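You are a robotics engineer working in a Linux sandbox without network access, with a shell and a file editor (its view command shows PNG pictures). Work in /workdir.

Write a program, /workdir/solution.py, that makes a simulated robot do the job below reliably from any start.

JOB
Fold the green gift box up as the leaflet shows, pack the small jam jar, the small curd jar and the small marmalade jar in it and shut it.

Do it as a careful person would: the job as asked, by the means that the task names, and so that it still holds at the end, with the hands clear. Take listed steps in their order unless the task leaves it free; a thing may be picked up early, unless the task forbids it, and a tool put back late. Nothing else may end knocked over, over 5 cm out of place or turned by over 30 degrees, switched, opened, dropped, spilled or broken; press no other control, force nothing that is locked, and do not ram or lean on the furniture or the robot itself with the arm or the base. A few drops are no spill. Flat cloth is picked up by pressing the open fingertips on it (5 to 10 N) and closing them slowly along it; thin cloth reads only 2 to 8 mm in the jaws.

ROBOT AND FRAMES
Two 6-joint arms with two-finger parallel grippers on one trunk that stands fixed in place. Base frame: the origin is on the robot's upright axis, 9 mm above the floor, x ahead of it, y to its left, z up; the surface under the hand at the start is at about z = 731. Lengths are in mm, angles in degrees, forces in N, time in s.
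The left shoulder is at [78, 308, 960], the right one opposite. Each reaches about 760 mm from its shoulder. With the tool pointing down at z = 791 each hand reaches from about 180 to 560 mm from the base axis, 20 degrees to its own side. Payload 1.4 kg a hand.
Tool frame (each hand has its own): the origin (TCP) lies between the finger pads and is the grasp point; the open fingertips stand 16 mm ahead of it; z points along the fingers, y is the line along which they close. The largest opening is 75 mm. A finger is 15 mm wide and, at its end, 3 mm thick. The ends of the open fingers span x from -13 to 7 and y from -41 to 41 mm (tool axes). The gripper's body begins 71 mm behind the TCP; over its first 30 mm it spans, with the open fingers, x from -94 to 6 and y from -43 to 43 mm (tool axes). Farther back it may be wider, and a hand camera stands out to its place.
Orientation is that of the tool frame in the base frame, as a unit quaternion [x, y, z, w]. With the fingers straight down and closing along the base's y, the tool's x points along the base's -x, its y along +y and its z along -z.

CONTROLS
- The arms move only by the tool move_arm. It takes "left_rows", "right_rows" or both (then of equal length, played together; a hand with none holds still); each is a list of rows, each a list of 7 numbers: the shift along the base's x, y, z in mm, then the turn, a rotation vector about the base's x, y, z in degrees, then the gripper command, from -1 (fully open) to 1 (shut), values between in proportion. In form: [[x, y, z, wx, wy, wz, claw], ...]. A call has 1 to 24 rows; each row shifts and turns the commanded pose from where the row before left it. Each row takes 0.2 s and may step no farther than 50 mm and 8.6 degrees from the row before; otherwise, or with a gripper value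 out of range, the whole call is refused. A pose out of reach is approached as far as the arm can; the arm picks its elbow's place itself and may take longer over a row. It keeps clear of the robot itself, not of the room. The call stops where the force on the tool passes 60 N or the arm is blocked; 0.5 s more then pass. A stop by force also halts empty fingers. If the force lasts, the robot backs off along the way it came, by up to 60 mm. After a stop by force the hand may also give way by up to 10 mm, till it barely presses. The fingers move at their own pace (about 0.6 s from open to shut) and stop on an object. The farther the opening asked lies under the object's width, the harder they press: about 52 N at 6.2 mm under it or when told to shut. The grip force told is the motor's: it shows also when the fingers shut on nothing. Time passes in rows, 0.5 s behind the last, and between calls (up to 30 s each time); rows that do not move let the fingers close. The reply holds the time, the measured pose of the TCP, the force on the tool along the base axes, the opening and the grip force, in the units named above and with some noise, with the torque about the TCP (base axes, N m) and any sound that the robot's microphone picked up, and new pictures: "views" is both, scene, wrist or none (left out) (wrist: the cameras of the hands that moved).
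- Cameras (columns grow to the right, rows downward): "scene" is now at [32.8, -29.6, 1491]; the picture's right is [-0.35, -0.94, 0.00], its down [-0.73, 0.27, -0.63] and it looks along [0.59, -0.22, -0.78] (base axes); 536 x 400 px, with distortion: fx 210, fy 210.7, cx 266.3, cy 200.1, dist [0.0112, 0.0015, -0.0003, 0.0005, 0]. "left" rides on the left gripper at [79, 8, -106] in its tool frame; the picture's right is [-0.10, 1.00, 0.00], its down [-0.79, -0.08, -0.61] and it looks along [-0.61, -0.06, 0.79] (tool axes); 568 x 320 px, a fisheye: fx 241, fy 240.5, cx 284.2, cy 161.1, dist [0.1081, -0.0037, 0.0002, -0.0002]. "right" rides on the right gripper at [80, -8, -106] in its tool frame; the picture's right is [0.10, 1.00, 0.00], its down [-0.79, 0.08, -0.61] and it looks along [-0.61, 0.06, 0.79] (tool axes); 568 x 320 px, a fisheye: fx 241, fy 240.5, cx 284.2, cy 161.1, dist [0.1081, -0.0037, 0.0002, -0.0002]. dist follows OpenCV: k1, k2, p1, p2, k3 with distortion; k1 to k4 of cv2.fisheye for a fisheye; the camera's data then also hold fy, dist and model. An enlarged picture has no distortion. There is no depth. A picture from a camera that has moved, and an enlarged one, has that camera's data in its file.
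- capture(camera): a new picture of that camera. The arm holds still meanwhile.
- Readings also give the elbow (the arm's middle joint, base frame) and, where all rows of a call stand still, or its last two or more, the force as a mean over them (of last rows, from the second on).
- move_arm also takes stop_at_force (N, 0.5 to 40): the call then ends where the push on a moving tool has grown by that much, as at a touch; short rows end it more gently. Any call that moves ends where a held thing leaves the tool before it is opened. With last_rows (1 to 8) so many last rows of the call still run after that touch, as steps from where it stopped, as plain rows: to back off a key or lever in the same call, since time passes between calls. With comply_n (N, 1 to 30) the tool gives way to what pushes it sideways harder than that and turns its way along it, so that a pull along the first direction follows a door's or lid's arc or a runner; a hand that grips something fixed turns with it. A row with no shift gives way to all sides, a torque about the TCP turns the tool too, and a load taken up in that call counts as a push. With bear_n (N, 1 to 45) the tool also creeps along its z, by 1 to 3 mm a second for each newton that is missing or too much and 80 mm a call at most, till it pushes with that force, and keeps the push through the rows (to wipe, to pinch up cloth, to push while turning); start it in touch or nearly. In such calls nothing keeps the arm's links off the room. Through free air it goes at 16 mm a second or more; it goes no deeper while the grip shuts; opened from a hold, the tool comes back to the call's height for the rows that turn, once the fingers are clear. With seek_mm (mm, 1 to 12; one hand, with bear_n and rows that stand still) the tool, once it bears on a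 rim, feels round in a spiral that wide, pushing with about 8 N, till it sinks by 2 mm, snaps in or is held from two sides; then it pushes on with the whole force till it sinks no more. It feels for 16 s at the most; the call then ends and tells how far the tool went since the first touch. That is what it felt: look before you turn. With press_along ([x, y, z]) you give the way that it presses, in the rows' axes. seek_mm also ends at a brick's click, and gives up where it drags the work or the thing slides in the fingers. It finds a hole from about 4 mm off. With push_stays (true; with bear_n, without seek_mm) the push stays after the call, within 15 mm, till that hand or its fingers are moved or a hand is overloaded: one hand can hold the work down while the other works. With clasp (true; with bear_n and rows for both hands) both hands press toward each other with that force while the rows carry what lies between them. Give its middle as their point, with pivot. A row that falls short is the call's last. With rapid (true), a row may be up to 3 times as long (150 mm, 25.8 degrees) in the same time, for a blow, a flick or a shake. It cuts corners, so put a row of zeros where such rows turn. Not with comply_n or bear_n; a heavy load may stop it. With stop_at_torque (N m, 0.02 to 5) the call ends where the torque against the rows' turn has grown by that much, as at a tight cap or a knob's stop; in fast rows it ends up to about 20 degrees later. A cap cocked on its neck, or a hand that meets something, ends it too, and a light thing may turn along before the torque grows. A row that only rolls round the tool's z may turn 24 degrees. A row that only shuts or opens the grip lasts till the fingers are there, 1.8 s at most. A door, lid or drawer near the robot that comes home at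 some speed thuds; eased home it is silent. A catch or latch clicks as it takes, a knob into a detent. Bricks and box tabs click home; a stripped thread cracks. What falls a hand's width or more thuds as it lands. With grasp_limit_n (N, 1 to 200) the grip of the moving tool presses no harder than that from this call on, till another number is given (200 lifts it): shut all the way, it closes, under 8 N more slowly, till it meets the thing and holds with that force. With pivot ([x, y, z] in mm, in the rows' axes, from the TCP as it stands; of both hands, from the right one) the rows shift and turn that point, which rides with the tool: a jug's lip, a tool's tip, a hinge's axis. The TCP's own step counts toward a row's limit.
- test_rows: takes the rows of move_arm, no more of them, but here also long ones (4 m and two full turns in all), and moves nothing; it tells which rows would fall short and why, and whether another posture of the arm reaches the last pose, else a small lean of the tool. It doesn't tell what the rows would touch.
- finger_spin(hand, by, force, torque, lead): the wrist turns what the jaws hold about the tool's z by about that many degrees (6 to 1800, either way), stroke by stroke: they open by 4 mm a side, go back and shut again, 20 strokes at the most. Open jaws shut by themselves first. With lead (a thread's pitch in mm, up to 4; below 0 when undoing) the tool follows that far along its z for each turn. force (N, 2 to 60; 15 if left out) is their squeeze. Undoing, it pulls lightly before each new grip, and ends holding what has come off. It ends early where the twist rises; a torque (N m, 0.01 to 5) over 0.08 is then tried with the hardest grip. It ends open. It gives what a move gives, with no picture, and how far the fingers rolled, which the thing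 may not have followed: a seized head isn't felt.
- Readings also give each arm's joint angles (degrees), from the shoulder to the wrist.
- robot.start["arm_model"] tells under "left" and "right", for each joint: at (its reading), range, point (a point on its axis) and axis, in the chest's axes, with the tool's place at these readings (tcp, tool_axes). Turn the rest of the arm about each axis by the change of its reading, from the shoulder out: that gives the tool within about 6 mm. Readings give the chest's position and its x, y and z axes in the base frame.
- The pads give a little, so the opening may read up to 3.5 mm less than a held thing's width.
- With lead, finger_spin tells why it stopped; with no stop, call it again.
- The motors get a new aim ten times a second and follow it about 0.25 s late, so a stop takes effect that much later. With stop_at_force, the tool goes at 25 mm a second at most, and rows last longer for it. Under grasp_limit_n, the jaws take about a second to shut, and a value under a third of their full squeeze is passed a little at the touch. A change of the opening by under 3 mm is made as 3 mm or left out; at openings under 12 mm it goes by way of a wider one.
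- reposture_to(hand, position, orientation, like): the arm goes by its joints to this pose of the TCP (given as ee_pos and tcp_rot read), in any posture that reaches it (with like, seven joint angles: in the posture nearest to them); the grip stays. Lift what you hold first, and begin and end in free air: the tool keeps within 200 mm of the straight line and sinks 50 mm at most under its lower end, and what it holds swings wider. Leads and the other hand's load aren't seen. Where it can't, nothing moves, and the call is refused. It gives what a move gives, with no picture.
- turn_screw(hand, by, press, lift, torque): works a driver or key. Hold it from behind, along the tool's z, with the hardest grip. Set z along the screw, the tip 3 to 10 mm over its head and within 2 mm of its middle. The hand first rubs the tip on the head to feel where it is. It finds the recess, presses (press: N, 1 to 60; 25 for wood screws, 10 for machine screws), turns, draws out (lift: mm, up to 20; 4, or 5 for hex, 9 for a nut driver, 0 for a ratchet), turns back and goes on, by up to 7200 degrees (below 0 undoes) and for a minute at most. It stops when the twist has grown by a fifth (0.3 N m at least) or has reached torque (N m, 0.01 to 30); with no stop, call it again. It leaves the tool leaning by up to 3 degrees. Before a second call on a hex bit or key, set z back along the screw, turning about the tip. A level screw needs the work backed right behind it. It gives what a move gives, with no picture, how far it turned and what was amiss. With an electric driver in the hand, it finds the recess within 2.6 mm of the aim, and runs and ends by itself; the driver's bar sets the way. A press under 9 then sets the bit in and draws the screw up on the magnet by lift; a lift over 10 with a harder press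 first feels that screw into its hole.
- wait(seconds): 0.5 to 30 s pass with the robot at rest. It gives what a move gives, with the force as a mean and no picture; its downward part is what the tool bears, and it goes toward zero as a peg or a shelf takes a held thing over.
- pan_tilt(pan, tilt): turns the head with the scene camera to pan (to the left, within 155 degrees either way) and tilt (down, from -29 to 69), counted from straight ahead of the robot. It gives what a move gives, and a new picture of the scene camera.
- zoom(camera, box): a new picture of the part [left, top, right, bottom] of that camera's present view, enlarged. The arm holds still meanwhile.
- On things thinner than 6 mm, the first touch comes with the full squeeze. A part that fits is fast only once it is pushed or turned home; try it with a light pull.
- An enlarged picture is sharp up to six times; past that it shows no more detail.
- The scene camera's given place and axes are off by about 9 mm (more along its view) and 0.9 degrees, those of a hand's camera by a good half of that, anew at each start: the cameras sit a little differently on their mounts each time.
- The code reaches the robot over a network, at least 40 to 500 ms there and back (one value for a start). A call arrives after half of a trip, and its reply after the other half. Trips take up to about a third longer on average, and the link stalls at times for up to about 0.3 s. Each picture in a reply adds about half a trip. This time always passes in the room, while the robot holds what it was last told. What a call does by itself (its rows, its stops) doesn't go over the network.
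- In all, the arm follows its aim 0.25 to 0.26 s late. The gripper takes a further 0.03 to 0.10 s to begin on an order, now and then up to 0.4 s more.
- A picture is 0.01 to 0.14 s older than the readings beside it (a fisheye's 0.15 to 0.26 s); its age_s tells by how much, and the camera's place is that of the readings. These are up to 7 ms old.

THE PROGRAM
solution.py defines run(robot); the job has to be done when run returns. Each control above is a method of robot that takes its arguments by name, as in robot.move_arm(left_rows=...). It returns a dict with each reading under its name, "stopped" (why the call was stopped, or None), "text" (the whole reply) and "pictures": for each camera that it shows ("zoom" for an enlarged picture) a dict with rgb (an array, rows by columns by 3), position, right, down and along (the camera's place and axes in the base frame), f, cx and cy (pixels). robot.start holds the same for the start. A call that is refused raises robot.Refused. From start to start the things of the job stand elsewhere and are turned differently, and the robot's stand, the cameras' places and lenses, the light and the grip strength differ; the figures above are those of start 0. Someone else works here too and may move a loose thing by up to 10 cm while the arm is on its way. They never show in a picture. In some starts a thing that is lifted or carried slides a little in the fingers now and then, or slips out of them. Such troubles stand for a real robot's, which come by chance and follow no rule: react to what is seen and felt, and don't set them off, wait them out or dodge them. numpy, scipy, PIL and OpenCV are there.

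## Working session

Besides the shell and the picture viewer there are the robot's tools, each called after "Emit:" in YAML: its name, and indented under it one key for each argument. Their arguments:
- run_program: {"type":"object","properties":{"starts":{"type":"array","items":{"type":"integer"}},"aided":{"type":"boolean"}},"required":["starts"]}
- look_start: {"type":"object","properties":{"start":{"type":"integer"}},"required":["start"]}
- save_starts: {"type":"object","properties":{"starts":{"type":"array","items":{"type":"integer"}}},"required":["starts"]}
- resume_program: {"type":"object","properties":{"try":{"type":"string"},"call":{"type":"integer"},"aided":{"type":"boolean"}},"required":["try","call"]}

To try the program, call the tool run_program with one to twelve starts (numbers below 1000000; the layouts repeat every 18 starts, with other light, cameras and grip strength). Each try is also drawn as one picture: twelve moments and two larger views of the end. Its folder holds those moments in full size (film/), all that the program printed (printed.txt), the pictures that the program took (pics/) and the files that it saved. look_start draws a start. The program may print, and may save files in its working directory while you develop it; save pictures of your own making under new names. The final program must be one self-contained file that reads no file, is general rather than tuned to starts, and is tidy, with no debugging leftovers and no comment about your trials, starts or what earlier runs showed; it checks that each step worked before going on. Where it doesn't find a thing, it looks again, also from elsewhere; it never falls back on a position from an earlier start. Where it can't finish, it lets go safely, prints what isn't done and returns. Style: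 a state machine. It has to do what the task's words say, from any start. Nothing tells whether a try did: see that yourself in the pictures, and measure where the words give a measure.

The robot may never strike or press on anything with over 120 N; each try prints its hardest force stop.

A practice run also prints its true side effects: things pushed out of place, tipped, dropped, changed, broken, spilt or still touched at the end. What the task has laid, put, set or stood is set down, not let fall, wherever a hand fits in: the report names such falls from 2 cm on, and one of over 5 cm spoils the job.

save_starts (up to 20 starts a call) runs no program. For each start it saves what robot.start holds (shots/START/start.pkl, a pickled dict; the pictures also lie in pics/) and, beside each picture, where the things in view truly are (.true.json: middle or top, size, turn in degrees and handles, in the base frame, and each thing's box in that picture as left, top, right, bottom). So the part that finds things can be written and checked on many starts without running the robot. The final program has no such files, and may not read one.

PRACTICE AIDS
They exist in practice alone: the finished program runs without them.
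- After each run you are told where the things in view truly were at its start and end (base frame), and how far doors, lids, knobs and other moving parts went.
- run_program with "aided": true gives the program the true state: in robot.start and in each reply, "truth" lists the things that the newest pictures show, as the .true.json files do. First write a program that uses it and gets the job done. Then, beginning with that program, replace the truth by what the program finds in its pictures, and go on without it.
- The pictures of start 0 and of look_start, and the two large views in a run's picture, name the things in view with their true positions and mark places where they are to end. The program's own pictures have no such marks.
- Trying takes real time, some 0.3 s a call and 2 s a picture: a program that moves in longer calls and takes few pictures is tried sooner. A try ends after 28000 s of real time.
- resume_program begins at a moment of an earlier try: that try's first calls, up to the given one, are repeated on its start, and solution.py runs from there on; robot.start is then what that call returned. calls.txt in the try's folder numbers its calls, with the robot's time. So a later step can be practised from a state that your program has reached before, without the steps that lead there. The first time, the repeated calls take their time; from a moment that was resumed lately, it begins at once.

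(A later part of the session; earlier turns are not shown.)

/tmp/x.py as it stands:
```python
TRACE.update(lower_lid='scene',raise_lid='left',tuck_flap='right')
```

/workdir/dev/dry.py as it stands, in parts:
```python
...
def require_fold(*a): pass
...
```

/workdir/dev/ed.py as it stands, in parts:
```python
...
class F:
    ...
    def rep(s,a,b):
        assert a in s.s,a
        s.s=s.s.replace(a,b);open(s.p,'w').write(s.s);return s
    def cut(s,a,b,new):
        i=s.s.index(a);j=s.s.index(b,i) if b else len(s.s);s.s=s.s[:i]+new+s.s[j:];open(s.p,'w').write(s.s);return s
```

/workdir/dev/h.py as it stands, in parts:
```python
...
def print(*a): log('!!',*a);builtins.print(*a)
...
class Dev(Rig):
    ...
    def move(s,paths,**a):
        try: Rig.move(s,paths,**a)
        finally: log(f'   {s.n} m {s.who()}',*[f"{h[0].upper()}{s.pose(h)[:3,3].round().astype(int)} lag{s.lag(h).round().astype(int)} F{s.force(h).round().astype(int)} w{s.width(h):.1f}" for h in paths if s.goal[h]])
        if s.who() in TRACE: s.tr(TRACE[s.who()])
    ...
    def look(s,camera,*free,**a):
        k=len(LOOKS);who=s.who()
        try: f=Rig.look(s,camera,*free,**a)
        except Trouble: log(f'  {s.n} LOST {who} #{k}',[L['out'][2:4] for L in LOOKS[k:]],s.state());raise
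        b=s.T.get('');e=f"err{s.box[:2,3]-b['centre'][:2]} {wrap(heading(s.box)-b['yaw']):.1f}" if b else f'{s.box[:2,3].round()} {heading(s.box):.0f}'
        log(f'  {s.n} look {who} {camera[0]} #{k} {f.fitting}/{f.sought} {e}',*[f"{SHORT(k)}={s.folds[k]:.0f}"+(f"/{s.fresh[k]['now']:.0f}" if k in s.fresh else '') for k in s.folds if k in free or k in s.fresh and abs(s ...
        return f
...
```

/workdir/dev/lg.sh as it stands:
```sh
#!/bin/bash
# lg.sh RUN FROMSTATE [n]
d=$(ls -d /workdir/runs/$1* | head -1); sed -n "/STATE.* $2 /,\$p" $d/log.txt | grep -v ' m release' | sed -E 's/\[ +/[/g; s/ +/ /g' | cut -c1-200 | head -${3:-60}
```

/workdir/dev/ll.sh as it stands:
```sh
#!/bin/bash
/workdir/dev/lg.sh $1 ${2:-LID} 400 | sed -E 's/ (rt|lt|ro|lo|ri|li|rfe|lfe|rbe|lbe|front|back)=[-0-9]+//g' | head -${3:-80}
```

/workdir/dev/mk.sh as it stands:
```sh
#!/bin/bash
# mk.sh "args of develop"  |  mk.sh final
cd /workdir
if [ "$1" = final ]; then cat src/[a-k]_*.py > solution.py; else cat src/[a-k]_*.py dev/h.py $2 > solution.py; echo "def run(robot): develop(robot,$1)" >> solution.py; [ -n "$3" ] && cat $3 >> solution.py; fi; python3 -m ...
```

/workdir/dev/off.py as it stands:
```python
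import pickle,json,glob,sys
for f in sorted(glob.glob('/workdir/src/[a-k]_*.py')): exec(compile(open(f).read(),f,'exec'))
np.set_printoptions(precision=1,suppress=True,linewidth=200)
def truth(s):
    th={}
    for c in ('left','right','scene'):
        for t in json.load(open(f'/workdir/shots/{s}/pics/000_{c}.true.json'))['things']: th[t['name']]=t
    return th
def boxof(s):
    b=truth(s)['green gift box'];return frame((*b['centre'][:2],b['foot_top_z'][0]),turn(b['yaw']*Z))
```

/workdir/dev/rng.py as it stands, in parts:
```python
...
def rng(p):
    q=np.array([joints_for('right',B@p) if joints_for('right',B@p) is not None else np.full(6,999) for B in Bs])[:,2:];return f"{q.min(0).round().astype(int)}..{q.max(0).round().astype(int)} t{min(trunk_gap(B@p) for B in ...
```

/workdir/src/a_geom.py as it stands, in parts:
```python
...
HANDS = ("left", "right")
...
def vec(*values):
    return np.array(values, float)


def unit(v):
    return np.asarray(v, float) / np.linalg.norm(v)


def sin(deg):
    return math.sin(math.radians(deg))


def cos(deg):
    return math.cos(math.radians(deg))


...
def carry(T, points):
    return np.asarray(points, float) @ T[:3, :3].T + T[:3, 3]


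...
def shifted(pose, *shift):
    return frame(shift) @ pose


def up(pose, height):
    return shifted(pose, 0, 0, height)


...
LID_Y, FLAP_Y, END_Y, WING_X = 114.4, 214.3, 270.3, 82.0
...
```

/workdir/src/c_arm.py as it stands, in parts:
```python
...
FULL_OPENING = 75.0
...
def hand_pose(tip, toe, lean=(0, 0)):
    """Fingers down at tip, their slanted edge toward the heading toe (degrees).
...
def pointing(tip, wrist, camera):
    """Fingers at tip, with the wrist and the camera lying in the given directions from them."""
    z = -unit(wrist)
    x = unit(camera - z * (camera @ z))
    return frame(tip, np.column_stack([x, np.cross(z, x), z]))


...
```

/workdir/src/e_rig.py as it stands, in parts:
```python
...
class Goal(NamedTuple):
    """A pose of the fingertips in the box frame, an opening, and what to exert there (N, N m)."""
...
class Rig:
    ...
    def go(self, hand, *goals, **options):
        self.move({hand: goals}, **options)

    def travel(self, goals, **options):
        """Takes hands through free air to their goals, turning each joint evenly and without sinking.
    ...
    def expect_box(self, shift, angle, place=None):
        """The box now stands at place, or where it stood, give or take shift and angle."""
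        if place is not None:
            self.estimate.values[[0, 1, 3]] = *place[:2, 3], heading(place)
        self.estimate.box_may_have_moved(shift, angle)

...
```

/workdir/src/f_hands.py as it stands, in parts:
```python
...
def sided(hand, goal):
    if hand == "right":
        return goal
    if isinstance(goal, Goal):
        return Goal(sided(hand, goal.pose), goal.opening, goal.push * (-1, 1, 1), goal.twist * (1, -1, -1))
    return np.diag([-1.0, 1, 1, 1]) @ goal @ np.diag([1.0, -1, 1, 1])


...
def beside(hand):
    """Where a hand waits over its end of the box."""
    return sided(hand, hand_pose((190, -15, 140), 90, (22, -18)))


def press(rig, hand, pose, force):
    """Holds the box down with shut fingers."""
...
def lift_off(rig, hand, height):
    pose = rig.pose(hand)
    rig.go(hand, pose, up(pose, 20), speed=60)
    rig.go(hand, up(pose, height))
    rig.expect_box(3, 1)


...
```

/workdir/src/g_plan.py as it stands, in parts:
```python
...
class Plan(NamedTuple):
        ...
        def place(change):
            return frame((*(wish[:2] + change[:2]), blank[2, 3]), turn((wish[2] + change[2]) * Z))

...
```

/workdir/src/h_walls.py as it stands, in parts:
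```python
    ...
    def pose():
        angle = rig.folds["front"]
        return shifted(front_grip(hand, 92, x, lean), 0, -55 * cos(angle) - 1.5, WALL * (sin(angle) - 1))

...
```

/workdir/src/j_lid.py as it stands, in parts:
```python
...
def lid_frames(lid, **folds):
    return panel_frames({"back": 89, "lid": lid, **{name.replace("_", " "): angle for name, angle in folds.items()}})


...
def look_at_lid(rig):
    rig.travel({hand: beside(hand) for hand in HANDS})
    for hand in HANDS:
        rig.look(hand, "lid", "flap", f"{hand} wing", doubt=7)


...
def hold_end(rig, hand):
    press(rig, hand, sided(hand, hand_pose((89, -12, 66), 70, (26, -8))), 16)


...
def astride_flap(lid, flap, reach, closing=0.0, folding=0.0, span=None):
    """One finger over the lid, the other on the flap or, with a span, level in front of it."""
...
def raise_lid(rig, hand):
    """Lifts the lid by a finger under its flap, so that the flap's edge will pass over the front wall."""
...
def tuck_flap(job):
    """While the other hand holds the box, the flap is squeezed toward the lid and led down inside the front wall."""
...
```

```bash
cd /workdir && cat src/c_arm.py; cat dev/rng.py
```

```text
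# ---------------------------------------------------------------- arms
# A hand's pose is the frame of its fingertips: the tool's axes, with the
# origin midway between the ends of the fingers.

TIP = frame((0.5, 0, 15.5))
FULL_OPENING = 75.0
HAND_CORNERS = [(x, side * y, z) for side in (-1, 1) for x, y, z in (
    (0, 41, 0), (-94, 44, -84), (0, 60, -70), (-138, 28, -130), (-138, 28, -205), (106, 23, -113))]
SHOULDER = {"left": vec(60, 300, 960), "right": vec(60, -300, 960)}
SHOULDER_OUT, UPPER_ARM, FOREARM, FOREARM_BEND, WRIST_LINK = 20.0, 264.0, 252.2, 13.76, 74.0
WRIST_TO_TIP = vec(44.0, 0, 166.0) + TIP[:3, 3]
LOWEST = vec(-140, -88, 2, -88, -88, -118)
HIGHEST = vec(140, 118, 175, 88, 88, 118)
STIFFNESS = np.radians(vec(80, 80, 80, 10, 10, 10))  # N m for each degree that a joint gives
FRICTION = vec(0.15, 0.33, 0.3, 0.25, 0.25, 0.2)  # degrees that a joint trails its aim


def joints_for(hand, pose):
    """Swing, shoulder, elbow, pitch, yaw and roll for a pose; None if it is too far."""
    axes = pose[:3, :3]
    wrist = pose[:3, 3] - axes @ WRIST_TO_TIP - SHOULDER[hand]
    swing = math.degrees(math.atan2(wrist[1], wrist[0]))
    back = turn(-swing * Z)
    wrist, axes = back @ wrist, back @ axes
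    pitch = math.degrees(math.atan2(axes[0, 2], axes[2, 2])) % 360
    yaw = math.degrees(math.asin(np.clip(-axes[1, 2], -1, 1)))
    rest = (turn(pitch * Y) @ turn(yaw * X)).T @ axes
    roll = math.degrees(math.atan2(rest[1, 0], rest[0, 0]))
    out, up = wrist[0] - SHOULDER_OUT - WRIST_LINK * sin(pitch), wrist[2] - WRIST_LINK * cos(pitch)
    straight = (out * out + up * up - UPPER_ARM ** 2 - FOREARM ** 2) / (2 * UPPER_ARM * FOREARM)
    if abs(straight) >= 1:
        return None
    bend = math.degrees(math.acos(straight))
    shoulder = math.degrees(math.atan2(out, up)
                            - math.atan2(FOREARM * sin(bend), UPPER_ARM + FOREARM * cos(bend)))
    elbow = bend + FOREARM_BEND
    return vec(swing, shoulder, elbow, pitch - shoulder - elbow, yaw, roll)


def link_frames(hand, q):
    """Frames at the six joints and, last, at the fingertips."""
    steps = ((SHOULDER[hand], Z), (SHOULDER_OUT * X, Y), (UPPER_ARM * Z, Y),
             (FOREARM * vec(-sin(FOREARM_BEND), 0, cos(FOREARM_BEND)), Y),
             (WRIST_LINK * Z, X), (0 * Z, Z))
    frames = [np.eye(4)]
    for (shift, axis), angle in zip(steps, q):
        frames.append(frames[-1] @ frame(shift, turn(axis * angle)))
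    return frames[1:] + [frames[-1] @ frame(WRIST_TO_TIP)]


def tip_levers(hand, q):
    """Torque on each joint for each N, and for each N m, at the fingertips (base axes)."""
    *links, tip = link_frames(hand, q)
    axes = np.array([link[:3, axis] for link, axis in zip(links, (2, 1, 1, 1, 0, 2))])
    return np.array([np.cross(axes, [tip[:3, 3] - link[:3, 3] for link in links]) / 1000, axes])


def joint_margin(hand, pose):
    """Degrees between the pose and the nearest end of a joint."""
    q = joints_for(hand, pose)
    if q is None:
        return -90.0
    return float(min((q - LOWEST).min(), (HIGHEST - q).min(), q[2] - FOREARM_BEND - 20))


def hand_pose(tip, toe, lean=(0, 0)):
    """Fingers down at tip, their slanted edge toward the heading toe (degrees).

    lean: degrees by which the wrist is then tipped toward x and toward y.
    """
    upright = turn(toe * Z) @ np.diag([-1.0, 1.0, -1.0])
    return frame(tip, turn((-lean[1], lean[0], 0)) @ upright)


def pointing(tip, wrist, camera):
    """Fingers at tip, with the wrist and the camera lying in the given directions from them."""
    z = -unit(wrist)
    x = unit(camera - z * (camera @ z))
    return frame(tip, np.column_stack([x, np.cross(z, x), z]))


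def trunk_gap(pose):
    """About how far a hand is from the robot's trunk."""
    x, _, z = carry(pose, (-20, 0, -103))
    height = (z - 850) / 100
    return x - 247 + 36.5 * height + 13 * max(height, -1.4) ** 2


def finger_edges(opening):
    """Points on the fingers' outline as the hand's camera sees it, and the directions there."""
    corners = np.array([(6.3, 21, -59.5), (6.3, 7.4, -27.1), (6.3, 2.7, -0.3), (6.3, 0, -0.3),
                        (-6.2, 0, -0.3), (-34.3, 1.35, -31.5)]) + (0, opening / 2 + 0.5, 0)
    spans = ((8, 0.03, 0.9), (8, 0.1, 0.92), (2, 0.4, 0.6), (3, 0.3, 0.8), (10, 0.1, 1.0))
    points, directions = [], []
    for side in (-1, 1):
        ends = corners * (1, side, 1)
        for a, b, (count, first, last) in zip(ends, ends[1:], spans):
            points += [a + (b - a) * t for t in np.linspace(first, last, count)]
            directions += [side * unit(b - a)] * count
    return np.array(points), np.array(directions)


def image_normals(picture, points, directions):
    pixels = picture.project(points)
    along = picture.project(points + 0.3 * directions) - pixels
    along /= np.linalg.norm(along, axis=1, keepdims=True) + 1e-9
    return pixels, np.column_stack([-along[:, 1], along[:, 0]])


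def calibrate_mount(picture, nominal, opening):
    """Where the camera truly sits on the hand, from the open fingers in its picture.

    Returns that frame and the share of the fingers' outline that fits it.
    """
    points, directions = finger_edges(opening)
    change = np.zeros(6)
    for reach in (20, 14, 9, 5, 3):
        view = inverse(nudged(nominal, change))
        pixels, normals = image_normals(picture, carry(view, points), directions @ view[:3, :3].T)
        offsets = np.arange(-reach, reach + 0.1, 0.5)
        light = picture.colours(pixels[:, None] + offsets[:, None] * normals[:, None]).max(-1)
        found, strength = steepest_rise(light, offsets, np.roll(light, 4, 1) < 95)
        seen = pixels + found[:, None] * normals

        def residuals(c):
            now = picture.project(carry(inverse(nudged(nominal, c)), points))
            return ((now - seen) * normals).sum(1)[strength > 25]

        change, _ = solve(residuals, change, vec(4, 4, 4, 0.3, 0.3, 0.3), reach / 6)
    return nudged(nominal, change), np.sum(abs(residuals(change)) < 0.6) / len(points)
exec(open('/workdir/dev/off.py').read())
Bs=[frame((bx,by,736),turn(a*Z)) for bx,by,a in ((380,0,-90),(440,0,-90),(400,20,-85),(400,20,-95),(400,-20,-85))]
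def rng(p):
    q=np.array([joints_for('right',B@p) if joints_for('right',B@p) is not None else np.full(6,999) for B in Bs])[:,2:];return f"{q.min(0).round().astype(int)}..{q.max(0).round().astype(int)} t{min(trunk_gap(B@p) for B in Bs):.0f}"
```

```bash
cd /workdir && cat dev/off.py; cat > /tmp/t.py <<'E'
exec(open('/workdir/dev/rng.py').read())
for toe in (0,5):
  for lx in (20,28,35):
    for ly in (0,):
        print(toe,lx,ly,rng(hand_pose((92,-8,66),toe,(lx,ly))))
print(rng(hand_pose((92,-8,66),180,(52,0))))
print(rng(hand_pose((89,-12,66),70,(26,-8))))
for s in ((36,63,30),(42,126,38),(90,90,0,4,0,55)): print(rng(astride_flap(*s).pose))
E
python3 /tmp/t.py
```

```text
import pickle,json,glob,sys
for f in sorted(glob.glob('/workdir/src/[a-k]_*.py')): exec(compile(open(f).read(),f,'exec'))
np.set_printoptions(precision=1,suppress=True,linewidth=200)
def truth(s):
    th={}
    for c in ('left','right','scene'):
        for t in json.load(open(f'/workdir/shots/{s}/pics/000_{c}.true.json'))['things']: th[t['name']]=t
    return th
def boxof(s):
    b=truth(s)['green gift box'];return frame((*b['centre'][:2],b['foot_top_z'][0]),turn(b['yaw']*Z))
0 20 0 [103  26 -20  99]..[120  36 -18 118] t143
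0 28 0 [106  18 -28  96]..[123  32 -25 116] t139
0 35 0 [108  12 -35  93]..[126  30 -32 115] t135
5 20 0 [102  26 -20  94]..[119  36 -18 113] t144
5 28 0 [105  19 -28  91]..[122  33 -26 111] t140
5 35 0 [107  12 -35  88]..[125  31 -32 110] t137
[109   0 -52 -79]..[127  27 -46 -53] t138
[102  16 -24  33]..[119  26 -19  51] t144
[ 62  57 -26 -63]..[ 85  69 -25 -47] t211
[100  23 -16 -61]..[114  28  -9 -45] t153
[104  19 -18 -59]..[118  26 -12 -42] t111
```

```bash
cd /workdir && python3 - <<'E'
import sys
sys.path.insert(0,'dev'); from ed import F
f=F('j_')
f.rep('''def hold_end(rig, hand):
    press(rig, hand, sided(hand, hand_pose((89, -12, 66), 70, (26, -8))), 16)''','''def hold_end(rig, hand, force):
    press(rig, hand, sided(hand, hand_pose((88, -4, 66), 70, (26, -8))), force)''')
f.rep('''    hold_end(rig, other)
    rig.go(hand, *[lid''','''    hold_end(rig, other, 16)
    rig.go(hand, *[lid''')
f.cut('def astride_flap','def raise_lid','''def astride_flap(lid, flap, reach, behind, closing=0.0, folding=0.0, span=None):
    """One finger behind the flap's crease, the other on the flap or, with a span, level in front of it."""
    frames = lid_frames(lid, flap=flap)
    rear = carry(frames["lid"], (28, FLAP_Y - behind, -2))
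    fore = rear - span * vec(0, cos(6), sin(6)) if span else carry(frames["flap"], (28, FLAP_Y + reach, -1))
    rear[2] = max(rear[2], fore[2] - 10)
    across = unit(fore - rear)
    wrist = vec(0.5, 0, 1) - across * across[2]
    return Goal(pointing((rear + fore) / 2, wrist, X), min(FULL_OPENING, np.linalg.norm(fore - rear)),
                closing * frames["lid"][:3, 2] + folding * (frames["flap"][:3, 2] - 0.2 * X))


''')
f.cut('def tuck_flap',None,'''def tuck_flap(job):
    """While the other hand holds the box, the flap is squeezed toward the lid and led down inside the front wall."""
    rig, hand, other = job.rig, "right", "left"
    rig.travel({side: beside(side) for side in HANDS})
    hold_end(rig, other, 26)
    hold = rig.goal[other]

    def work(*steps):
        for goal in itertools.starmap(astride_flap, steps):
            rig.move({hand: [goal], other: [hold._replace(push=hold.push - 0.7 * goal.push[1] * Y)]}, speed=60, rest=2)

    if rig.folds["lid"] > 52:
        raise_lid(rig, hand)
    above = up(astride_flap(rig.folds["lid"], rig.folds["flap"], 45, 34).pose, 25)
    rig.go(hand, Goal(shifted(above, 100, 0, 0), 70), above)
    rig.look(hand, "lid", "flap")
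    lid, flap = rig.folds["lid"], rig.folds["flap"]
    low = max(lid, 40)
    work((lid, flap, 45, 34), (low, 82, 45, 40, 0, 1), (low + 1, 102, 45, 45, 0.5, 2.5), (low + 2, 122, 45, 45, 2.5, 4.5))
    rig.expect_box(3, 1)
    for side in HANDS:
        rig.folds.update(lid=low + 10, flap=108)
        rig.look(side, "lid", "flap", doubt=8)
    work((60, 120, 45, 45, 4, 4.5), (76, 100, 0, 40, 4, 0, 55), (90, 90, 0, 40, 4, 0, 55), (91, 90, 0, 40, 14, 0, 55))
    rig.go(hand, Goal(rig.pose(hand), 65))
    for side in (hand, other):
        lift_off(rig, side, 80)
    rig.folds.update(lid=90, flap=90)
    look_at_lid(rig)
    require_fold(rig, "lid", 82, 100)
''')
E
echo "TRACE.update(tuck_flap='right')" > /tmp/x.py; dev/mk.sh "resume=('107_start8',476),most=1" /tmp/x.py; cat dev/ed.py
```

```text
import os
class F:
    def __init__(s,n): s.p=[f'/workdir/src/{f}' for f in os.listdir('/workdir/src') if f.startswith(n)][0] if '/' not in n else n;s.s=open(s.p).read()
    def rep(s,a,b):
        assert a in s.s,a
        s.s=s.s.replace(a,b);open(s.p,'w').write(s.s);return s
    def cut(s,a,b,new):
        i=s.s.index(a);j=s.s.index(b,i) if b else len(s.s);s.s=s.s[:i]+new+s.s[j:];open(s.p,'w').write(s.s);return s
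```

Emit:
resume_program:
  try: "107_start8"
  call: 476
  aided: true

```text
start 8: the program ran to its end; ended at 1089 s after 39 calls; force stops 0; side effects: none; picture: runs/108_start8/film.png
truly, at the start (base frame, mm): green gift box middle [406.0, -49.0, 736.0], turned -120.0 degrees; small jam jar middle [627.0, 232.0, 754.0], turned -98.0 degrees; green gift box inside top [409.0, -51.0, 737.0], turned -120.0 degrees; small curd jar middle [550.0, 155.0, 754.0], turned 148.0 degrees; small marmalade jar middle [455.0, -306.0, 754.0], turned -94.0 degrees; green gift box right wall top middle [327.0, -187.0, 736.0], turned to -0.0 degrees (shut 90.0, open 0.0); green gift box right inner wall middle [310.0, -217.0, 736.0], turned to -0.0 degrees (shut 90.0, open 0.0); green gift box right outer wall middle [344.0, -157.0, 736.0], turned to -0.0 degrees (shut 90.0, open 0.0); green gift box right back ear middle [421.0, -187.0, 736.0], turned to 0.0 degrees (shut 90.0, open 0.0); green gift box right front ear middle [279.0, -106.0, 736.0], turned to -0.0 degrees (shut 90.0, open 0.0); green gift box right lid wing middle [497.0, -221.0, 736.0], turned to 0.0 degrees (shut 90.0, open 0.0); green gift box back wall middle [478.0, -90.0, 736.0], turned to -0.0 degrees (shut 90.0, open 0.0); green gift box front wall middle [334.0, -8.0, 736.0], turned to 0.0 degrees (shut 90.0, open 0.0); green gift box lid middle [549.0, -130.0, 736.0], turned to -0.0 degrees (shut 90.0, open 0.0); green gift box tuck flap middle [616.0, -169.0, 736.0], turned to -0.0 degrees (shut 90.0, open 0.0); green gift box left back ear middle [533.0, 9.0, 736.0], turned to 0.0 degrees (shut 90.0, open 0.0)
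truly, at the end (base frame, mm): green gift box middle [383.0, 7.0, 736.0], turned -88.0 degrees; green gift box left wall top middle [380.0, 97.0, 798.0], turned to 93.9 degrees (shut 90.0, open 0.0); green gift box left front ear middle [351.0, 96.0, 766.0], turned to 89.4 degrees (shut 90.0, open 0.0); green gift box left outer wall middle [380.0, 100.0, 767.0], turned to 89.6 degrees (shut 90.0, open 0.0); green gift box right wall top middle [386.0, -84.0, 799.0], turned to 92.4 degrees (shut 90.0, open 0.0); green gift box left inner wall middle [380.0, 93.0, 768.0], turned to 85.5 degrees (shut 90.0, open 0.0); green gift box left lid wing middle [382.0, 89.0, 773.0], turned to 89.0 degrees (shut 90.0, open 0.0); green gift box right front ear middle [357.0, -85.0, 766.0], turned to 89.4 degrees (shut 90.0, open 0.0); green gift box right outer wall middle [386.0, -87.0, 767.0], turned to 89.6 degrees (shut 90.0, open 0.0); green gift box right inner wall middle [386.0, -80.0, 768.0], turned to 86.9 degrees (shut 90.0, open 0.0); green gift box right lid wing middle [388.0, -76.0, 773.0], turned to 89.0 degrees (shut 90.0, open 0.0)
truly, parts that move: green gift box right wall top turns from 90 (shut) to 0 (open) degrees: -0 at the start, -0 to 92.4 on the way, 92.4 at the end; green gift box right inner wall turns from 90 (shut) to 0 (open) degrees: -0 at the start, -0 to 86.9 on the way, 86.9 at the end; green gift box right outer wall turns from 90 (shut) to 0 (open) degrees: -0 at the start, -0 to 89.6 on the way, 89.6 at the end; green gift box right back ear turns from 90 (shut) to 0 (open) degrees: 0 at the start, 0 to 0 on the way, 0 at the end; green gift box right front ear turns from 90 (shut) to 0 (open) degrees: -0 at the start, -0 to 89.4 on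 the way, 89.4 at the end; green gift box right lid wing turns from 90 (shut) to 0 (open) degrees: 0 at the start, 0 to 141.9 on the way, 89 at the end; green gift box back wall turns from 90 (shut) to 0 (open) degrees: -0 at the start, -0 to 91.2 on the way, 91.1 at the end; green gift box front wall turns from 90 (shut) to 0 (open) degrees: 0 at the start, 0 to 91.1 on the way, 89.3 at the end
```

```bash
cd /workdir && dev/ll.sh 108_start8 TUCK 60; cat dev/lv.py
```

```text
STATE 476 TUCK box 381 7 -89 lw=87 flap=63 lid=36 rw=87
 477 m tuck_flap L[-191 -17 140] lag[1 2 0] F[0 0 0] w0.0 R[191 -16 140] lag[-1 1 0] F[0 0 -1] w70.3
 > 478 box 381 7 -89 rw=87 lw=87 flap=63 lid=36
 479 m press L[-88 -4 79] lag[0 0 1] F[1 0 -1] w0.0
 480 look press l #0 231/275 err[-3.6 -0.9] 0.1
 481 m press L[-91 -8 65] lag[3 4 1] F[2 1 -5] w0.0
 482 m press L[-95 -13 58] lag[7 9 8] F[1 0 -26] w0.0
 483 m tuck_flap R[27 -15 164] lag[1 0 0] F[0 0 0] w70.3
 > 484 box 381 6 -89 lw=88 flap=63 lid=36 rw=87
 485 look tuck_flap r #1 101/133 err[-4.1 2.5] 0.3 lid=36/36 flap=64/63
 486 m tuck_flap R[28 -15 137] lag[0 0 0] F[0 0 -1] w67.3 L[-93 -13 58] lag[5 9 8] F[0 0 -25] w0.0
 > 487 box 381 6 -89 lw=87 flap=63 lid=36 rw=87
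 488 m tuck_flap R[28 -19 115] lag[0 3 3] F[0 1 -1] w67.5 L[-93 -13 58] lag[5 9 8] F[0 -1 -25] w0.0
 > 489 box 381 6 -89 lw=88 flap=77 lid=44 rw=88
 490 m tuck_flap R[30 -14 106] lag[-2 3 2] F[0 2 -1] w61.0 L[-93 -13 59] lag[5 9 7] F[0 -1 -25] w0.0
 > 491 box 381 6 -89 lw=88 flap=95 lid=47 rw=88
 492 m tuck_flap R[31 -13 97] lag[-3 8 6] F[-1 3 -2] w49.2 L[-93 -13 58] lag[5 9 8] F[0 -2 -25] w0.0
 > 493 box 382 6 -89 lw=88 flap=110 lid=54 rw=88
 494 look tuck_flap l #2 164/241 err[-15.3 4.7] -0.1 lid=52/54 flap=108/110
 495 look tuck_flap r #4 79/107 err[-0.1 -6.5] 0.2 lid=51/54 flap=112/110
 496 m tuck_flap R[24 -25 78] lag[4 10 5] F[1 3 -2] w49.0 L[-99 -19 57] lag[11 15 9] F[2 -1 -26] w0.0
 > 497 box 382 7 -89 lw=89 flap=110 lid=69 rw=89
 498 m tuck_flap R[26 -33 80] lag[2 1 1] F[0 -1 -3] w55.4 L[-99 -17 58] lag[11 13 8] F[2 1 -27] w0.0
 > 499 box 382 7 -89 lw=89 flap=103 lid=73 rw=89
 500 m tuck_flap R[26 -35 66] lag[2 0 0] F[0 0 -5] w55.2 L[-99 -17 58] lag[11 13 8] F[2 0 -27] w0.0
 > 501 box 382 7 -89 lw=89 lid=88 flap=92 rw=89
 502 m tuck_flap R[30 -37 60] lag[-2 3 5] F[0 -1 -13] w55.4 L[-99 -18 58] lag[11 14 8] F[2 0 -27] w0.0
 > 503 box 382 7 -89 lw=89 lid=92 flap=88 rw=89
 504 m tuck_flap R[27 -37 63] lag[2 0 -3] F[-1 1 -3] w65.2
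 > 505 box 383 7 -88 lw=89 lid=92 flap=88 rw=89
 506 m lift_off R[26 -37 84] lag[1 0 -1] F[0 0 1] w65.2
 507 m lift_off R[26 -38 144] lag[1 1 -1] F[0 0 1] w65.2
 508 m lift_off L[-100 -15 77] lag[1 -2 0] F[-1 0 1] w0.0
 509 m lift_off L[-101 -16 138] lag[1 -2 0] F[0 0 1] w0.0
 510 m look_at_lid L[-192 -15 139] lag[2 0 1] F[0 0 1] w0.0 R[190 -15 142] lag[0 0 -2] F[-1 0 -1] w65.2
 511 look look_at_lid l #6 210/219 err[-2. -1.] 0.6 lid=89/92 flap=90/88 lw=86/89
 512 look look_at_lid r #7 192/201 err[-2.5 0.2] 0.4 lid=88/92 flap=90/88 rw=86/89
STATE 512 CHECK box 383 7 -88 lw=89 rw=89 lid=92 flap=88
 513 m find_box_again L[-438 -111 241] lag[0 -1 -1] F[0 0 1] w0.0 R[441 -148 241] lag[0 0 -1] F[0 0 1] w65.2
 515 look find_box_again s #8 306/323 err[-3.1 -0.2] 0.1 lid=90
END 515 None box 383 7 -88 lw=89 rw=89 cpu 20
# usage: lv.py run i j ... : overlays of looks (red: before, yellow: after)
exec(open('/workdir/dev/off.py').read())
def getpic(L):
    p=Picture.__new__(Picture);p.__dict__.update(L['pic']);p.rgb=p.rgb.astype(np.float32);return p
def after(L,change=None):
    c=L['out'][0] if change is None else change
    return nudged(L['camera'],c),{**L['folds'],**{n:L['folds'][n]+d for n,d in zip(L['free'],c[6:])}}
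def draw(p,*states,S=2):
    im=cv2.resize(np.clip(p.rgb,0,255).astype(np.uint8),None,fx=S,fy=S,interpolation=cv2.INTER_CUBIC)
    for (cam,folds),col in zip(states,((255,0,0),(255,255,0))):
        for x,y in green_outline(p,cam,folds)[:,4:6]: cv2.circle(im,(int((x+.5)*S),int((y+.5)*S)),1,col,-1)
    return im
if __name__=='__main__':
    Ls=pickle.load(open(glob.glob(f'/workdir/runs/{sys.argv[1]}*/looks.pkl')[0],'rb'))
    ims=[draw(getpic(Ls[int(i)]),(Ls[int(i)]['camera'],Ls[int(i)]['folds']),after(Ls[int(i)])) for i in sys.argv[2:]]
    im=np.concatenate(ims,0)
    cv2.imwrite('/workdir/view/lv.png',im[...,::-1])
```

```bash
cd /workdir && cat src/b_cam.py src/d_see.py
```

```text
# ---------------------------------------------------------------- pictures

class Picture:
    """A picture with its lens; pose is the camera's frame as the robot reads it.

    gains take out the camera's colour cast, card is the greenness of the box.
    """

    def __init__(self, data, gains=1.0, card=0.12):
        self.card = card
        self.rgb = (np.asarray(data["rgb"]) * gains).astype(np.float32)
        self.height, self.width = self.rgb.shape[:2]
        axes = np.column_stack([data["right"], data["down"], data["along"]])
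        self.pose = frame(data["position"], Rotation.from_matrix(axes).as_matrix())
        self.focal = vec(data["f"], data.get("fy", data["f"]))
        self.centre = vec(data["cx"], data["cy"])
        self.model = data.get("model")
        self.dist = np.asarray(data.get("dist", np.zeros(5)), float)

    def project(self, points):
        """Pixels of points given in the camera's frame."""
        x, y, z = np.asarray(points, float).T
        k = self.dist
        if self.model == "fisheye":
            radius = np.hypot(x, y) + 1e-9
            angle = np.minimum(np.arctan2(radius, z), 1.75)
            a2 = angle * angle
            scale = angle * (1 + a2 * (k[0] + a2 * (k[1] + a2 * (k[2] + a2 * k[3])))) / radius
            x, y = x * scale, y * scale
        else:
            z = np.maximum(z, 1.0)
            x, y = np.clip(x / z, -4, 4), np.clip(y / z, -4, 4)
            r2 = x * x + y * y
            scale = 1 + r2 * (k[0] + r2 * (k[1] + r2 * k[4]))
            x, y = (x * scale + 2 * k[2] * x * y + k[3] * (r2 + 2 * x * x),
                    y * scale + 2 * k[3] * x * y + k[2] * (r2 + 2 * y * y))
        return np.stack([x, y], -1) * self.focal + self.centre

    def rays(self, pixels):
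        """Unit directions, in the camera's frame, of the pixels."""
        pixels = np.asarray(pixels, float).reshape(-1, 1, 2)
        K = np.array([[self.focal[0], 0, self.centre[0]], [0, self.focal[1], self.centre[1]], [0, 0, 1]])
        undo = cv2.fisheye.undistortPoints if self.model == "fisheye" else cv2.undistortPoints
        rays = at_height(undo(pixels, K, self.dist)[:, 0], 1.0)
        return rays / np.linalg.norm(rays, axis=1, keepdims=True)

    def holds(self, pixels, margin):
        inside = np.all((pixels > margin) & (pixels < vec(self.width, self.height) - 1 - margin), -1)
        if self.model == "fisheye":
            inside &= np.linalg.norm((pixels - self.centre) / self.focal, axis=-1) < 1.2
        return inside

    def colours(self, pixels):
        return sample(self.rgb, pixels)

    def is_card(self, rgb):
        return greenness(rgb) > 0.6 * self.card


def sample(image, pixels):
    """Values of the image at an array of pixels whose last axis is (column, row)."""
    pixels = np.asarray(pixels, np.float32)
    if pixels.ndim == 2:
        return sample(image, pixels[:, None])[:, 0]
    return cv2.remap(image, pixels[..., 0], pixels[..., 1], cv2.INTER_LINEAR, borderMode=cv2.BORDER_REPLICATE)


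def greenness(rgb):
    """Well above 0 on the card, about 0 on anything grey."""
    r, g, b = np.moveaxis(rgb, -1, 0)
    return (g - 0.75 * r - 0.25 * b) / (g + r + 20.0)


def steepest_rise(profiles, offsets, allowed=True):
    """Where each row of profiles rises most, to a fraction of a step, and by how much."""
    rise = np.zeros_like(profiles)
    rise[:, 2:-2] = profiles[:, 4:] + profiles[:, 3:-1] - profiles[:, 1:-3] - profiles[:, :-4]
    best = np.clip(np.argmax(rise * allowed, 1), 1, len(offsets) - 2)
    rows = np.arange(len(profiles))
    before, peak, after = rise[rows, best - 1], rise[rows, best], rise[rows, best + 1]
    shift = np.clip(0.5 * (after - before) / np.maximum(2 * peak - before - after, 1e-6), -1, 1)
    strength = (rise * allowed)[rows, best]
    return offsets[best] + shift * (offsets[1] - offsets[0]), strength


def solve(residuals, values, spread, tolerance, rounds=3):
    """Robust least squares; spread is how far each value is expected to lie from zero."""
    values = np.array(values, float)
    for _ in range(rounds):
        error = residuals(values)
        jacobian = np.column_stack([(residuals(values + 1e-2 * step) - error) / 1e-2
                                    for step in np.eye(len(values))])
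        change = np.zeros(len(values))
        for _ in range(4):
            weight = 1 / (1 + ((error + jacobian @ change) / tolerance) ** 2) / tolerance ** 2
            information = jacobian.T @ (jacobian * weight[:, None]) + np.diag(1 / spread ** 2)
            change = -np.linalg.solve(information, jacobian.T @ (weight * error) + values / spread ** 2)
        values += change
    return values, np.linalg.inv(information)


# ---------------------------------------------------------------- the box in pictures

def draw_panel_map():
    """The number of the panel at each half millimetre of the flat blank; -1 beside it."""
    drawn = np.full((1201, 1201), -1, np.int8)
    for number, (*_, outline) in enumerate(PANELS.values()):
        cv2.fillPoly(drawn, [np.round((np.array(outline) + 300) * 2).astype(np.int32)], number)
    return drawn


PANEL_MAP = draw_panel_map()
NARROW, WIDE = (14, 8, 4, 2.5), (30, 20, 12, 6, 2.5)  # pixels within which an edge is sought, round by round
RIMS = {name: along_outline(panel[3], 4.0) for name, panel in PANELS.items()}


def panel_at(points):
    cells = np.clip(np.round((points[..., :2] + 300) * 2), 0, 1200).astype(int)
    return PANEL_MAP[cells[..., 1], cells[..., 0]]


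def panels_met(frames, eye, rays):
    """The panel that each ray meets first (-1: none), and whether it is green there or a cut edge."""
    nearest, met, green = np.full(len(rays), np.inf), np.full(len(rays), -1), np.zeros(len(rays), bool)
    for number, (name, T) in enumerate(frames.items()):
        outline = np.array(PANELS[name][3])
        start, way = carry(inverse(T), eye), rays @ T[:3, :3] + 1e-9
        low, high = (np.r_[outline.min(0), 0] - start) / way, (np.r_[outline.max(0), BOARD] - start) / way
        enter, leave = np.minimum(low, high), np.maximum(low, high).min(1)
        which = np.flatnonzero((enter.max(1) < leave) & (leave > 0))
        steps = np.linspace(enter.max(1)[which], leave[which], 7, axis=1)
        points = start + steps[..., None] * way[which, None]
        inside = panel_at(points) == number
        rows, first = np.arange(len(which)), inside.argmax(1)
        across = way[which] / np.linalg.norm(way[which, :2], axis=1, keepdims=True)
        on_face = (first == 0) & (enter[which].argmax(1) == 2)
        on_crease = panel_at(points[rows, first] - 1.5 * across) >= 0
        nearer = inside.any(1) & (steps[rows, first] < nearest[which])
        nearest[which[nearer]] = steps[rows, first][nearer]
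        met[which[nearer]], green[which[nearer]] = number, (on_face | on_crease)[nearer]
    return met, green


def green_outline(picture, camera, folds):
    """Where green should end in the picture of a camera whose pose in the box frame is given.

    Rows of: panel number, point on the flat blank, its pixel, outward normal in the picture.
    """
    frames, view, eye = panel_frames(folds), inverse(camera), camera[:3, 3]
    rows = []
    for number, (name, T) in enumerate(frames.items()):
        points, directions = RIMS[name]
        for z in (0, BOARD):
            flat = at_height(points, z)
            rows.append(np.column_stack([np.full(len(flat), number), flat, carry(T, flat),
                                         at_height(directions, 0) @ T[:3, :3].T]))
    rows = np.concatenate(rows)
    rows = rows[picture.holds(picture.project(carry(view, rows[:, 4:7])), 4)]
    rays = rows[:, 4:7] - eye
    rays /= np.linalg.norm(rays, axis=1, keepdims=True)
    aside = np.cross(rays, rows[:, 7:])
    slant = np.linalg.norm(aside, axis=1, keepdims=True)
    aside /= (slant + 1e-9) * picture.focal[0]
    met, green = map(np.array, zip(*[panels_met(frames, eye, rays + step * aside) for step in (-2.5, -0.7, 0.7, 2.5)]))
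    ends = (green[0] == green[1]) & (green[1] != green[2]) & (green[2] == green[3])
    ends &= (met[1:3] == rows[:, 0]).any(0) & (slant[:, 0] > 0.2)
    pixels = picture.project(rays @ view[:3, :3].T * 100)
    along = picture.project((rays + 1e-3 * rows[:, 7:]) @ view[:3, :3].T * 100) - pixels
    normals = along[:, ::-1] * (-1, 1) / (np.linalg.norm(along, axis=1, keepdims=True) + 1e-12)
    outward = picture.project((rays + aside) @ view[:3, :3].T * 100) - pixels
    normals *= np.sign((normals * outward).sum(1) * (green[1] - 0.5))[:, None]
    return np.column_stack([rows[:, :4], pixels, normals])[ends]


def unmistakable(pixels, normals, reach):
    """Which outline points have no like edge beside them."""
    apart = pixels[None] - pixels[:, None]
    across = abs((apart * normals[:, None]).sum(-1))
    along = abs((apart * normals[:, None, ::-1] * (1, -1)).sum(-1))
    return ~((across > 2) & (across < reach) & (along < 4) & (normals @ normals.T > 0.8)).any(1)


def find_card_edges(picture, pixels, normals, reach):
    """Along each normal, the place where green ends, whether it does, and whether a hand hides it."""
    offsets = np.arange(-reach - 2, reach + 3.1, 0.5)
    rgb = picture.colours(pixels[:, None] + offsets[:, None] * normals[:, None])
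    green, dark = picture.is_card(rgb), rgb.max(-1) < 70
    allowed = np.roll(green, 4, 1) & ~np.roll(green, -4, 1) & ~np.roll(dark, -5, 1) & (abs(offsets) <= reach)
    found, strength = steepest_rise(rgb @ vec(0.75, -1, 0.25).astype(np.float32), offsets, allowed)
    hidden = ((rgb.max(-1) < 110) & ~green)[:, abs(offsets) < 3].mean(1) > 0.3
    return pixels + found[:, None] * normals, strength > 70 * picture.card, hidden


class Fit(NamedTuple):
    change: np.ndarray
    covariance: np.ndarray
    fitting: int
    sought: int

    @property
    def share(self):
        return self.fitting / (self.sought + 10)


def fit_box(picture, camera, folds, free, prior):
    """Fits the camera's pose in the box frame, and the free folds, to the outline of the green.

    prior is the covariance of these unknowns.
    """
    root = np.linalg.cholesky(prior)

    def state(values):
        change = root @ values
        return nudged(camera, change), {**folds, **{name: folds[name] + d for name, d in zip(free, change[6:])}}

    def fit_from(values, reaches):
        for reach in reaches:
            rows = green_outline(picture, *state(values))
            rows = rows[unmistakable(rows[:, 4:6], rows[:, 6:8], 1.5 * reach)]
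            if not len(rows):
                return Fit(np.zeros(len(prior)), prior, 0, 0)
            seen, found, hidden = find_card_edges(picture, rows[:, 4:6], rows[:, 6:8], reach)
            rows, seen = rows[found], seen[found]

            def residuals(v):
                pose, angles = state(v)
                T = np.array(list(panel_frames(angles).values()))[rows[:, 0].astype(int)]
                points = np.einsum("nij,nj->ni", T[:, :3, :3], rows[:, 1:4]) + T[:, :3, 3]
                return ((picture.project(carry(inverse(pose), points)) - seen) * rows[:, 6:8]).sum(1)

            values, covariance = solve(residuals, values, np.full(len(values), 0.4), max(0.6, reach / 5), 2)
        return Fit(root @ values, root @ covariance @ root.T / 0.4 ** 2,
                   int(np.sum(abs(residuals(values)) < 1.2)), int(np.sum(found | ~hidden)))

    best = max((fit_from(np.zeros(len(prior)), reaches) for reaches in (NARROW, WIDE)), key=lambda fit: fit.share)
    for step in np.eye(len(prior))[6:][np.diag(root)[6:] > 3]:
        for size in (1, -1, 2.5, -2.5):
            if best.share < 0.88:
                start = np.linalg.solve(root, best.change * (1 - step)) + size * step
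                best = max(best, fit_from(start, NARROW), key=lambda fit: fit.share)
    for step in np.eye(len(prior))[:2]:
        for size in (2, -2):
            if best.share < 0.8:
                best = max(best, fit_from(np.linalg.solve(root, best.change) + size * step, WIDE), key=lambda fit: fit.share)
    return best
```

```bash
cd /workdir && python3 - <<'E'
import sys
sys.path.insert(0,'dev'); from ed import F
f=F('j_')
f.rep('''    rig.expect_box(3, 1)
    for side in HANDS:
        rig.folds.update(lid=low + 10, flap=108)
        rig.look(side, "lid", "flap", doubt=8)
''','''    for side in HANDS:
        rig.folds.update(lid=low + 10, flap=104)
        rig.glance(side, "lid", "flap")
''')
f.rep('''        rig.look(hand, "lid", "flap", f"{hand} wing", doubt=7)


def lid_corner''','''        rig.look(hand, "lid", "flap", doubt=7, otherwise=LID_AJAR)


def lid_corner''')
f.rep('''def look_at_lid''','''LID_AJAR = [dict(lid=38, flap=62), dict(lid=56, flap=52), dict(lid=72, flap=103)]


def look_at_lid''')
f=F('e_')
f.rep('''        return found
''','''        return found

    def glance(self, hand, *free):
        """Reads folds with a hand that is bent by its load, and so tells little about the box's place."""
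        kept = copy.deepcopy((self.estimate, self.trim))
        self.expect_box(6, 2)
        with contextlib.suppress(Trouble):
            self.look(hand, *free, doubt=8)
        self.estimate, self.trim = kept
''')
F('a_').rep('import contextlib\n','import contextlib\nimport copy\n')
E
cat dev/dry.py; python3 dev/dry.py 11 PACK v 2>&1 | tail -30
```

```text
# kinematic dry run: python3 dev/dry.py "0,1,2" [until] [v]
exec(open('/workdir/dev/off.py').read())
import re
src=open('/workdir/dev/chk.py').read();exec(src[src.index('def hand_parts'):src.index('def check')])
from scipy.spatial import cKDTree
TAB={0:(288,-6.5,-70,440,-295,102),1:(307,-7,-107,442,-380,7),2:(287,-13.5,-55,470,-171,233),3:(315,-7.5,50,430,-125,275),4:(280,-4,-75,470,-291,116),5:(220,1.5,68,510,-140,250),6:(280,-10,-75,465,-250,153),7:(352,13.5,-25,470,-275,130),8:(272,-13.5,25,455,-88,305),9:(290,-10.5,-30,473,-219,180),10:(245,-3,15,494,-200,190),11:(192,12,90,459,20,420),12:(297,-1,130,505,-75,335),13:(120,-32,200,498,44,450),14:(310,12.5,97,468,-63,335),15:(232,5,120,430,-190,210),16:(195,0,0,447,-215,185),17:(210,-12,82,478,-98,305)}
LAY=pickle.load(open('/workdir/dev/layouts.pkl','rb'))
def obj(C,d): o=C.__new__(C);o.__dict__.update(d);return o
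def table_of(s):
    d,a,c,f,r,l=TAB[s];return obj(Table,dict(frame=frame(axes=turn(a*Z))@frame(d*X),ends=(c-620,c+620),leaflet=(f,r,l)))
_P={}
def parts(h,w):
    k=(h,round(w/5)*5)
    if k not in _P: _P[k]=np.concatenate(list(hand_parts(k[1],1 if h=='right' else -1).values()))[::3]
    return _P[k]
def who():
    f=sys._getframe(2)
    while f.f_code.co_name in('go','move','travel','settle','call','work','play'): f=f.f_back
    return f'{f.f_code.co_name}:{f.f_lineno}'
class Dry(Rig):
    def __init__(s,k):
        s.estimate=Estimate();B,_,jars=LAY[k];s.estimate.values[:4]=*B[:3,3],heading(B)
        s.jars=[vec(*j,B[2,3]+20) for j in jars];s.folds=dict.fromkeys(PANELS,0.);s.clicks=0;s.table=table_of(k)
        s.trim={h:np.zeros(6) for h in HANDS};s.lead={h:np.zeros(6) for h in HANDS};s.goal=dict.fromkeys(HANDS)
        s.aim={h:s.box@aside(s,h) for h in HANDS};s.opening=dict.fromkeys(HANDS,75.);s.wanted={h:joints_for(h,s.aim[h]) for h in HANDS}
        s.at=dict(s.aim);s.op=dict(s.opening);s.held={};s.notes=[];s.rows=0;s.calls=0;s.looks=0;s.tracks=[]
    def reading(s,h): return s.at[h]
    def width(s,h): return 66 if sys._getframe(1).f_code.co_name=='prise_up' else 42.4 if h in s.held else max(s.op[h],3)
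    def aim_for(s,h,g): return link_frames(h,s.joints(h,g.pose))[-1]
    def look(s,*a,**k): s.looks+=1
    def picture(s,*a,**k): return None
    def hand_camera(s,h): return None
    def call(s,control,**a):
        w=who();worst={};s.calls+=1
        def note(k,v,lim):
            if v<lim: worst[k]=min(worst.get(k,99),v)
        hs=[h for h in HANDS if h+'_rows' in a]
        for rows in zip(*[a[h+'_rows'] for h in hs]):
            s.rows+=1
            for h,r in zip(hs,rows):
                assert np.linalg.norm(r[:3])<=50 and np.linalg.norm(r[3:6])<=8.6,(w,r)
                s.at[h]=nudged(s.at[h]@inverse(TIP),np.array(r[:6]))@TIP;s.op[h]=(1-r[6])*37.5
                near=[i for i,j in enumerate(s.jars) if np.linalg.norm(j-s.at[h][:3,3])<12]
                if s.op[h]<42 and near and h not in s.held: s.held[h]=near[0]
                if s.op[h]>44: s.held.pop(h,None)
                if h in s.held: s.jars[s.held[h]]=carry(s.at[h],(-3,0,0))
            W={h:carry(s.at[h],parts(h,s.width(h))) for h in HANDS}
            note('hands',cKDTree(W['left']).query(W['right'],distance_upper_bound=99)[0].min(),22)
            for h in hs:
                H=h[0].upper();P=parts(h,s.width(h));hi=P[:,2]<-28
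                note(H+'jm',joint_margin(h,s.at[h]),6);note(H+'trunk',trunk_gap(s.at[h]),22)
                note(H+'table',W[h][hi,2].min()-s.box[2,3],7)
                low=W[h][:,2]<s.box[2,3]+290
                if low.any(): note(H+'leaflet',s.table.leaflet_gap(W[h][low]).min(),5)
                if max(map(abs,s.folds.values()))>10:
                    for n,d in panel_dist(carry(inverse(s.box),W[h]),s.folds).items(): note(H+SH(n),d.min(),5)
                for i,j in enumerate(s.jars):
                    if np.linalg.norm((j-s.at[h][:3,3])[:2])>14: note(H+'jar',np.hypot(np.maximum(0,np.linalg.norm((W[h]-j)[:,:2],axis=1)-21.5),np.maximum(0,abs((W[h]-j)[:,2])-20)).min(),10)
        if worst: s.notes.append((w,worst))
        return dict(stopped=None,text='')
def jars_on_table(rig,table,count):
    rig.travel({hand: aside(rig, hand) for hand in HANDS});return [j.copy() for j in rig.jars if not in_box(rig,Jar(j,0,True,1))]
def find_jars(*a): return [Jar(j.copy(),0,True,1) for j in RIG.jars]
def require_fold(*a): pass
def find_box_again(rig,*a): rig.travel({hand: aside(rig, hand) for hand in HANDS})
def draw(img,rig,job,first):
    px=lambda p:np.round(np.array([700-np.asarray(p)[...,1],950-np.asarray(p)[...,0]]).T*0.3).astype(np.int32)
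    T=job.table
    if first:
        cv2.polylines(img,[px(carry(T.frame,[(0,T.ends[0],0),(0,T.ends[1],0),(620,T.ends[1],0),(620,T.ends[0],0)]))],True,(0,0,0))
        f,r,l=T.leaflet;cv2.polylines(img,[px(carry(T.frame,[(f,r,0),(f,l,0)]))],True,(0,0,0),2)
        for part in work_area(T,rig.box,job.plan): cv2.polylines(img,[px(part[:,0])],True,(220,200,160))
    for o in box_outlines(rig.folds): cv2.polylines(img,[px(carry(rig.box,o))],True,(0,160,0) if first else (200,0,0))
    for j in rig.jars: cv2.circle(img,tuple(px(j).tolist()),6,(0,140,255) if first else (0,0,200),-1 if first else 1)
if __name__=='__main__':
  ks=eval('['+sys.argv[1]+']') if sys.argv[1]!='all' else range(18);until=sys.argv[2] if len(sys.argv)>2 else 'END';verbose=len(sys.argv)>3;tiles=[]
  for k in ks:
    RIG=r=Dry(k);job=Job(r);job.table=r.table;job.plan=make_plan(job.table,r.box)
    print('==',k,*[f'{p[:2,3]} {heading(p):.0f}' for p in job.plan],end=' ')
    img=np.full((270,420,3),255,np.uint8);draw(img,r,job,True);cv2.putText(img,str(k),(5,20),0,.6,(0,0,0));out=[];drawn=False
    for st in ORDER[1:]:
        if st.name==until: break
        r.notes=[];c=r.calls
        try: ACTIONS[st](job)
        except Trouble as e:
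            import traceback;out.append(f'  {st.name} FAILED {e} '+' '.join(f'{f.name}:{f.lineno}' for f in traceback.extract_tb(e.__traceback__)[1:4]));break
        finally:
            for w,n in r.notes:
                n={a:b for a,b in n.items() if verbose or a[1:] in('ands','jm','trunk','table','leaflet','jar')}
                if n: out.append(f'  {st.name} {w} '+' '.join(f'{a}={b:.0f}' for a,b in n.items()))
        if st.name=='PLACE': print('slides',(r.calls-c)/5,end=' ');draw(img,r,job,False);drawn=True
    if not drawn: draw(img,r,job,False)
    print('calls',r.calls,'rows',r.rows,'looks',r.looks);[print(o) for o in out];tiles.append(img)
  tiles+=[tiles[0]*0]*(-len(tiles)%3);cv2.imwrite('/workdir/view/dry.png',np.vstack([np.hstack(tiles[i:i+3]) for i in range(0,len(tiles),3)]))
== 11 [395.   0.] -175 [420.   0.] -90 calls 2 rows 17 looks 0
  CLEAR FAILED something is in the left arm's way clear_jars:154 park_jars:149 move_jar:132
```

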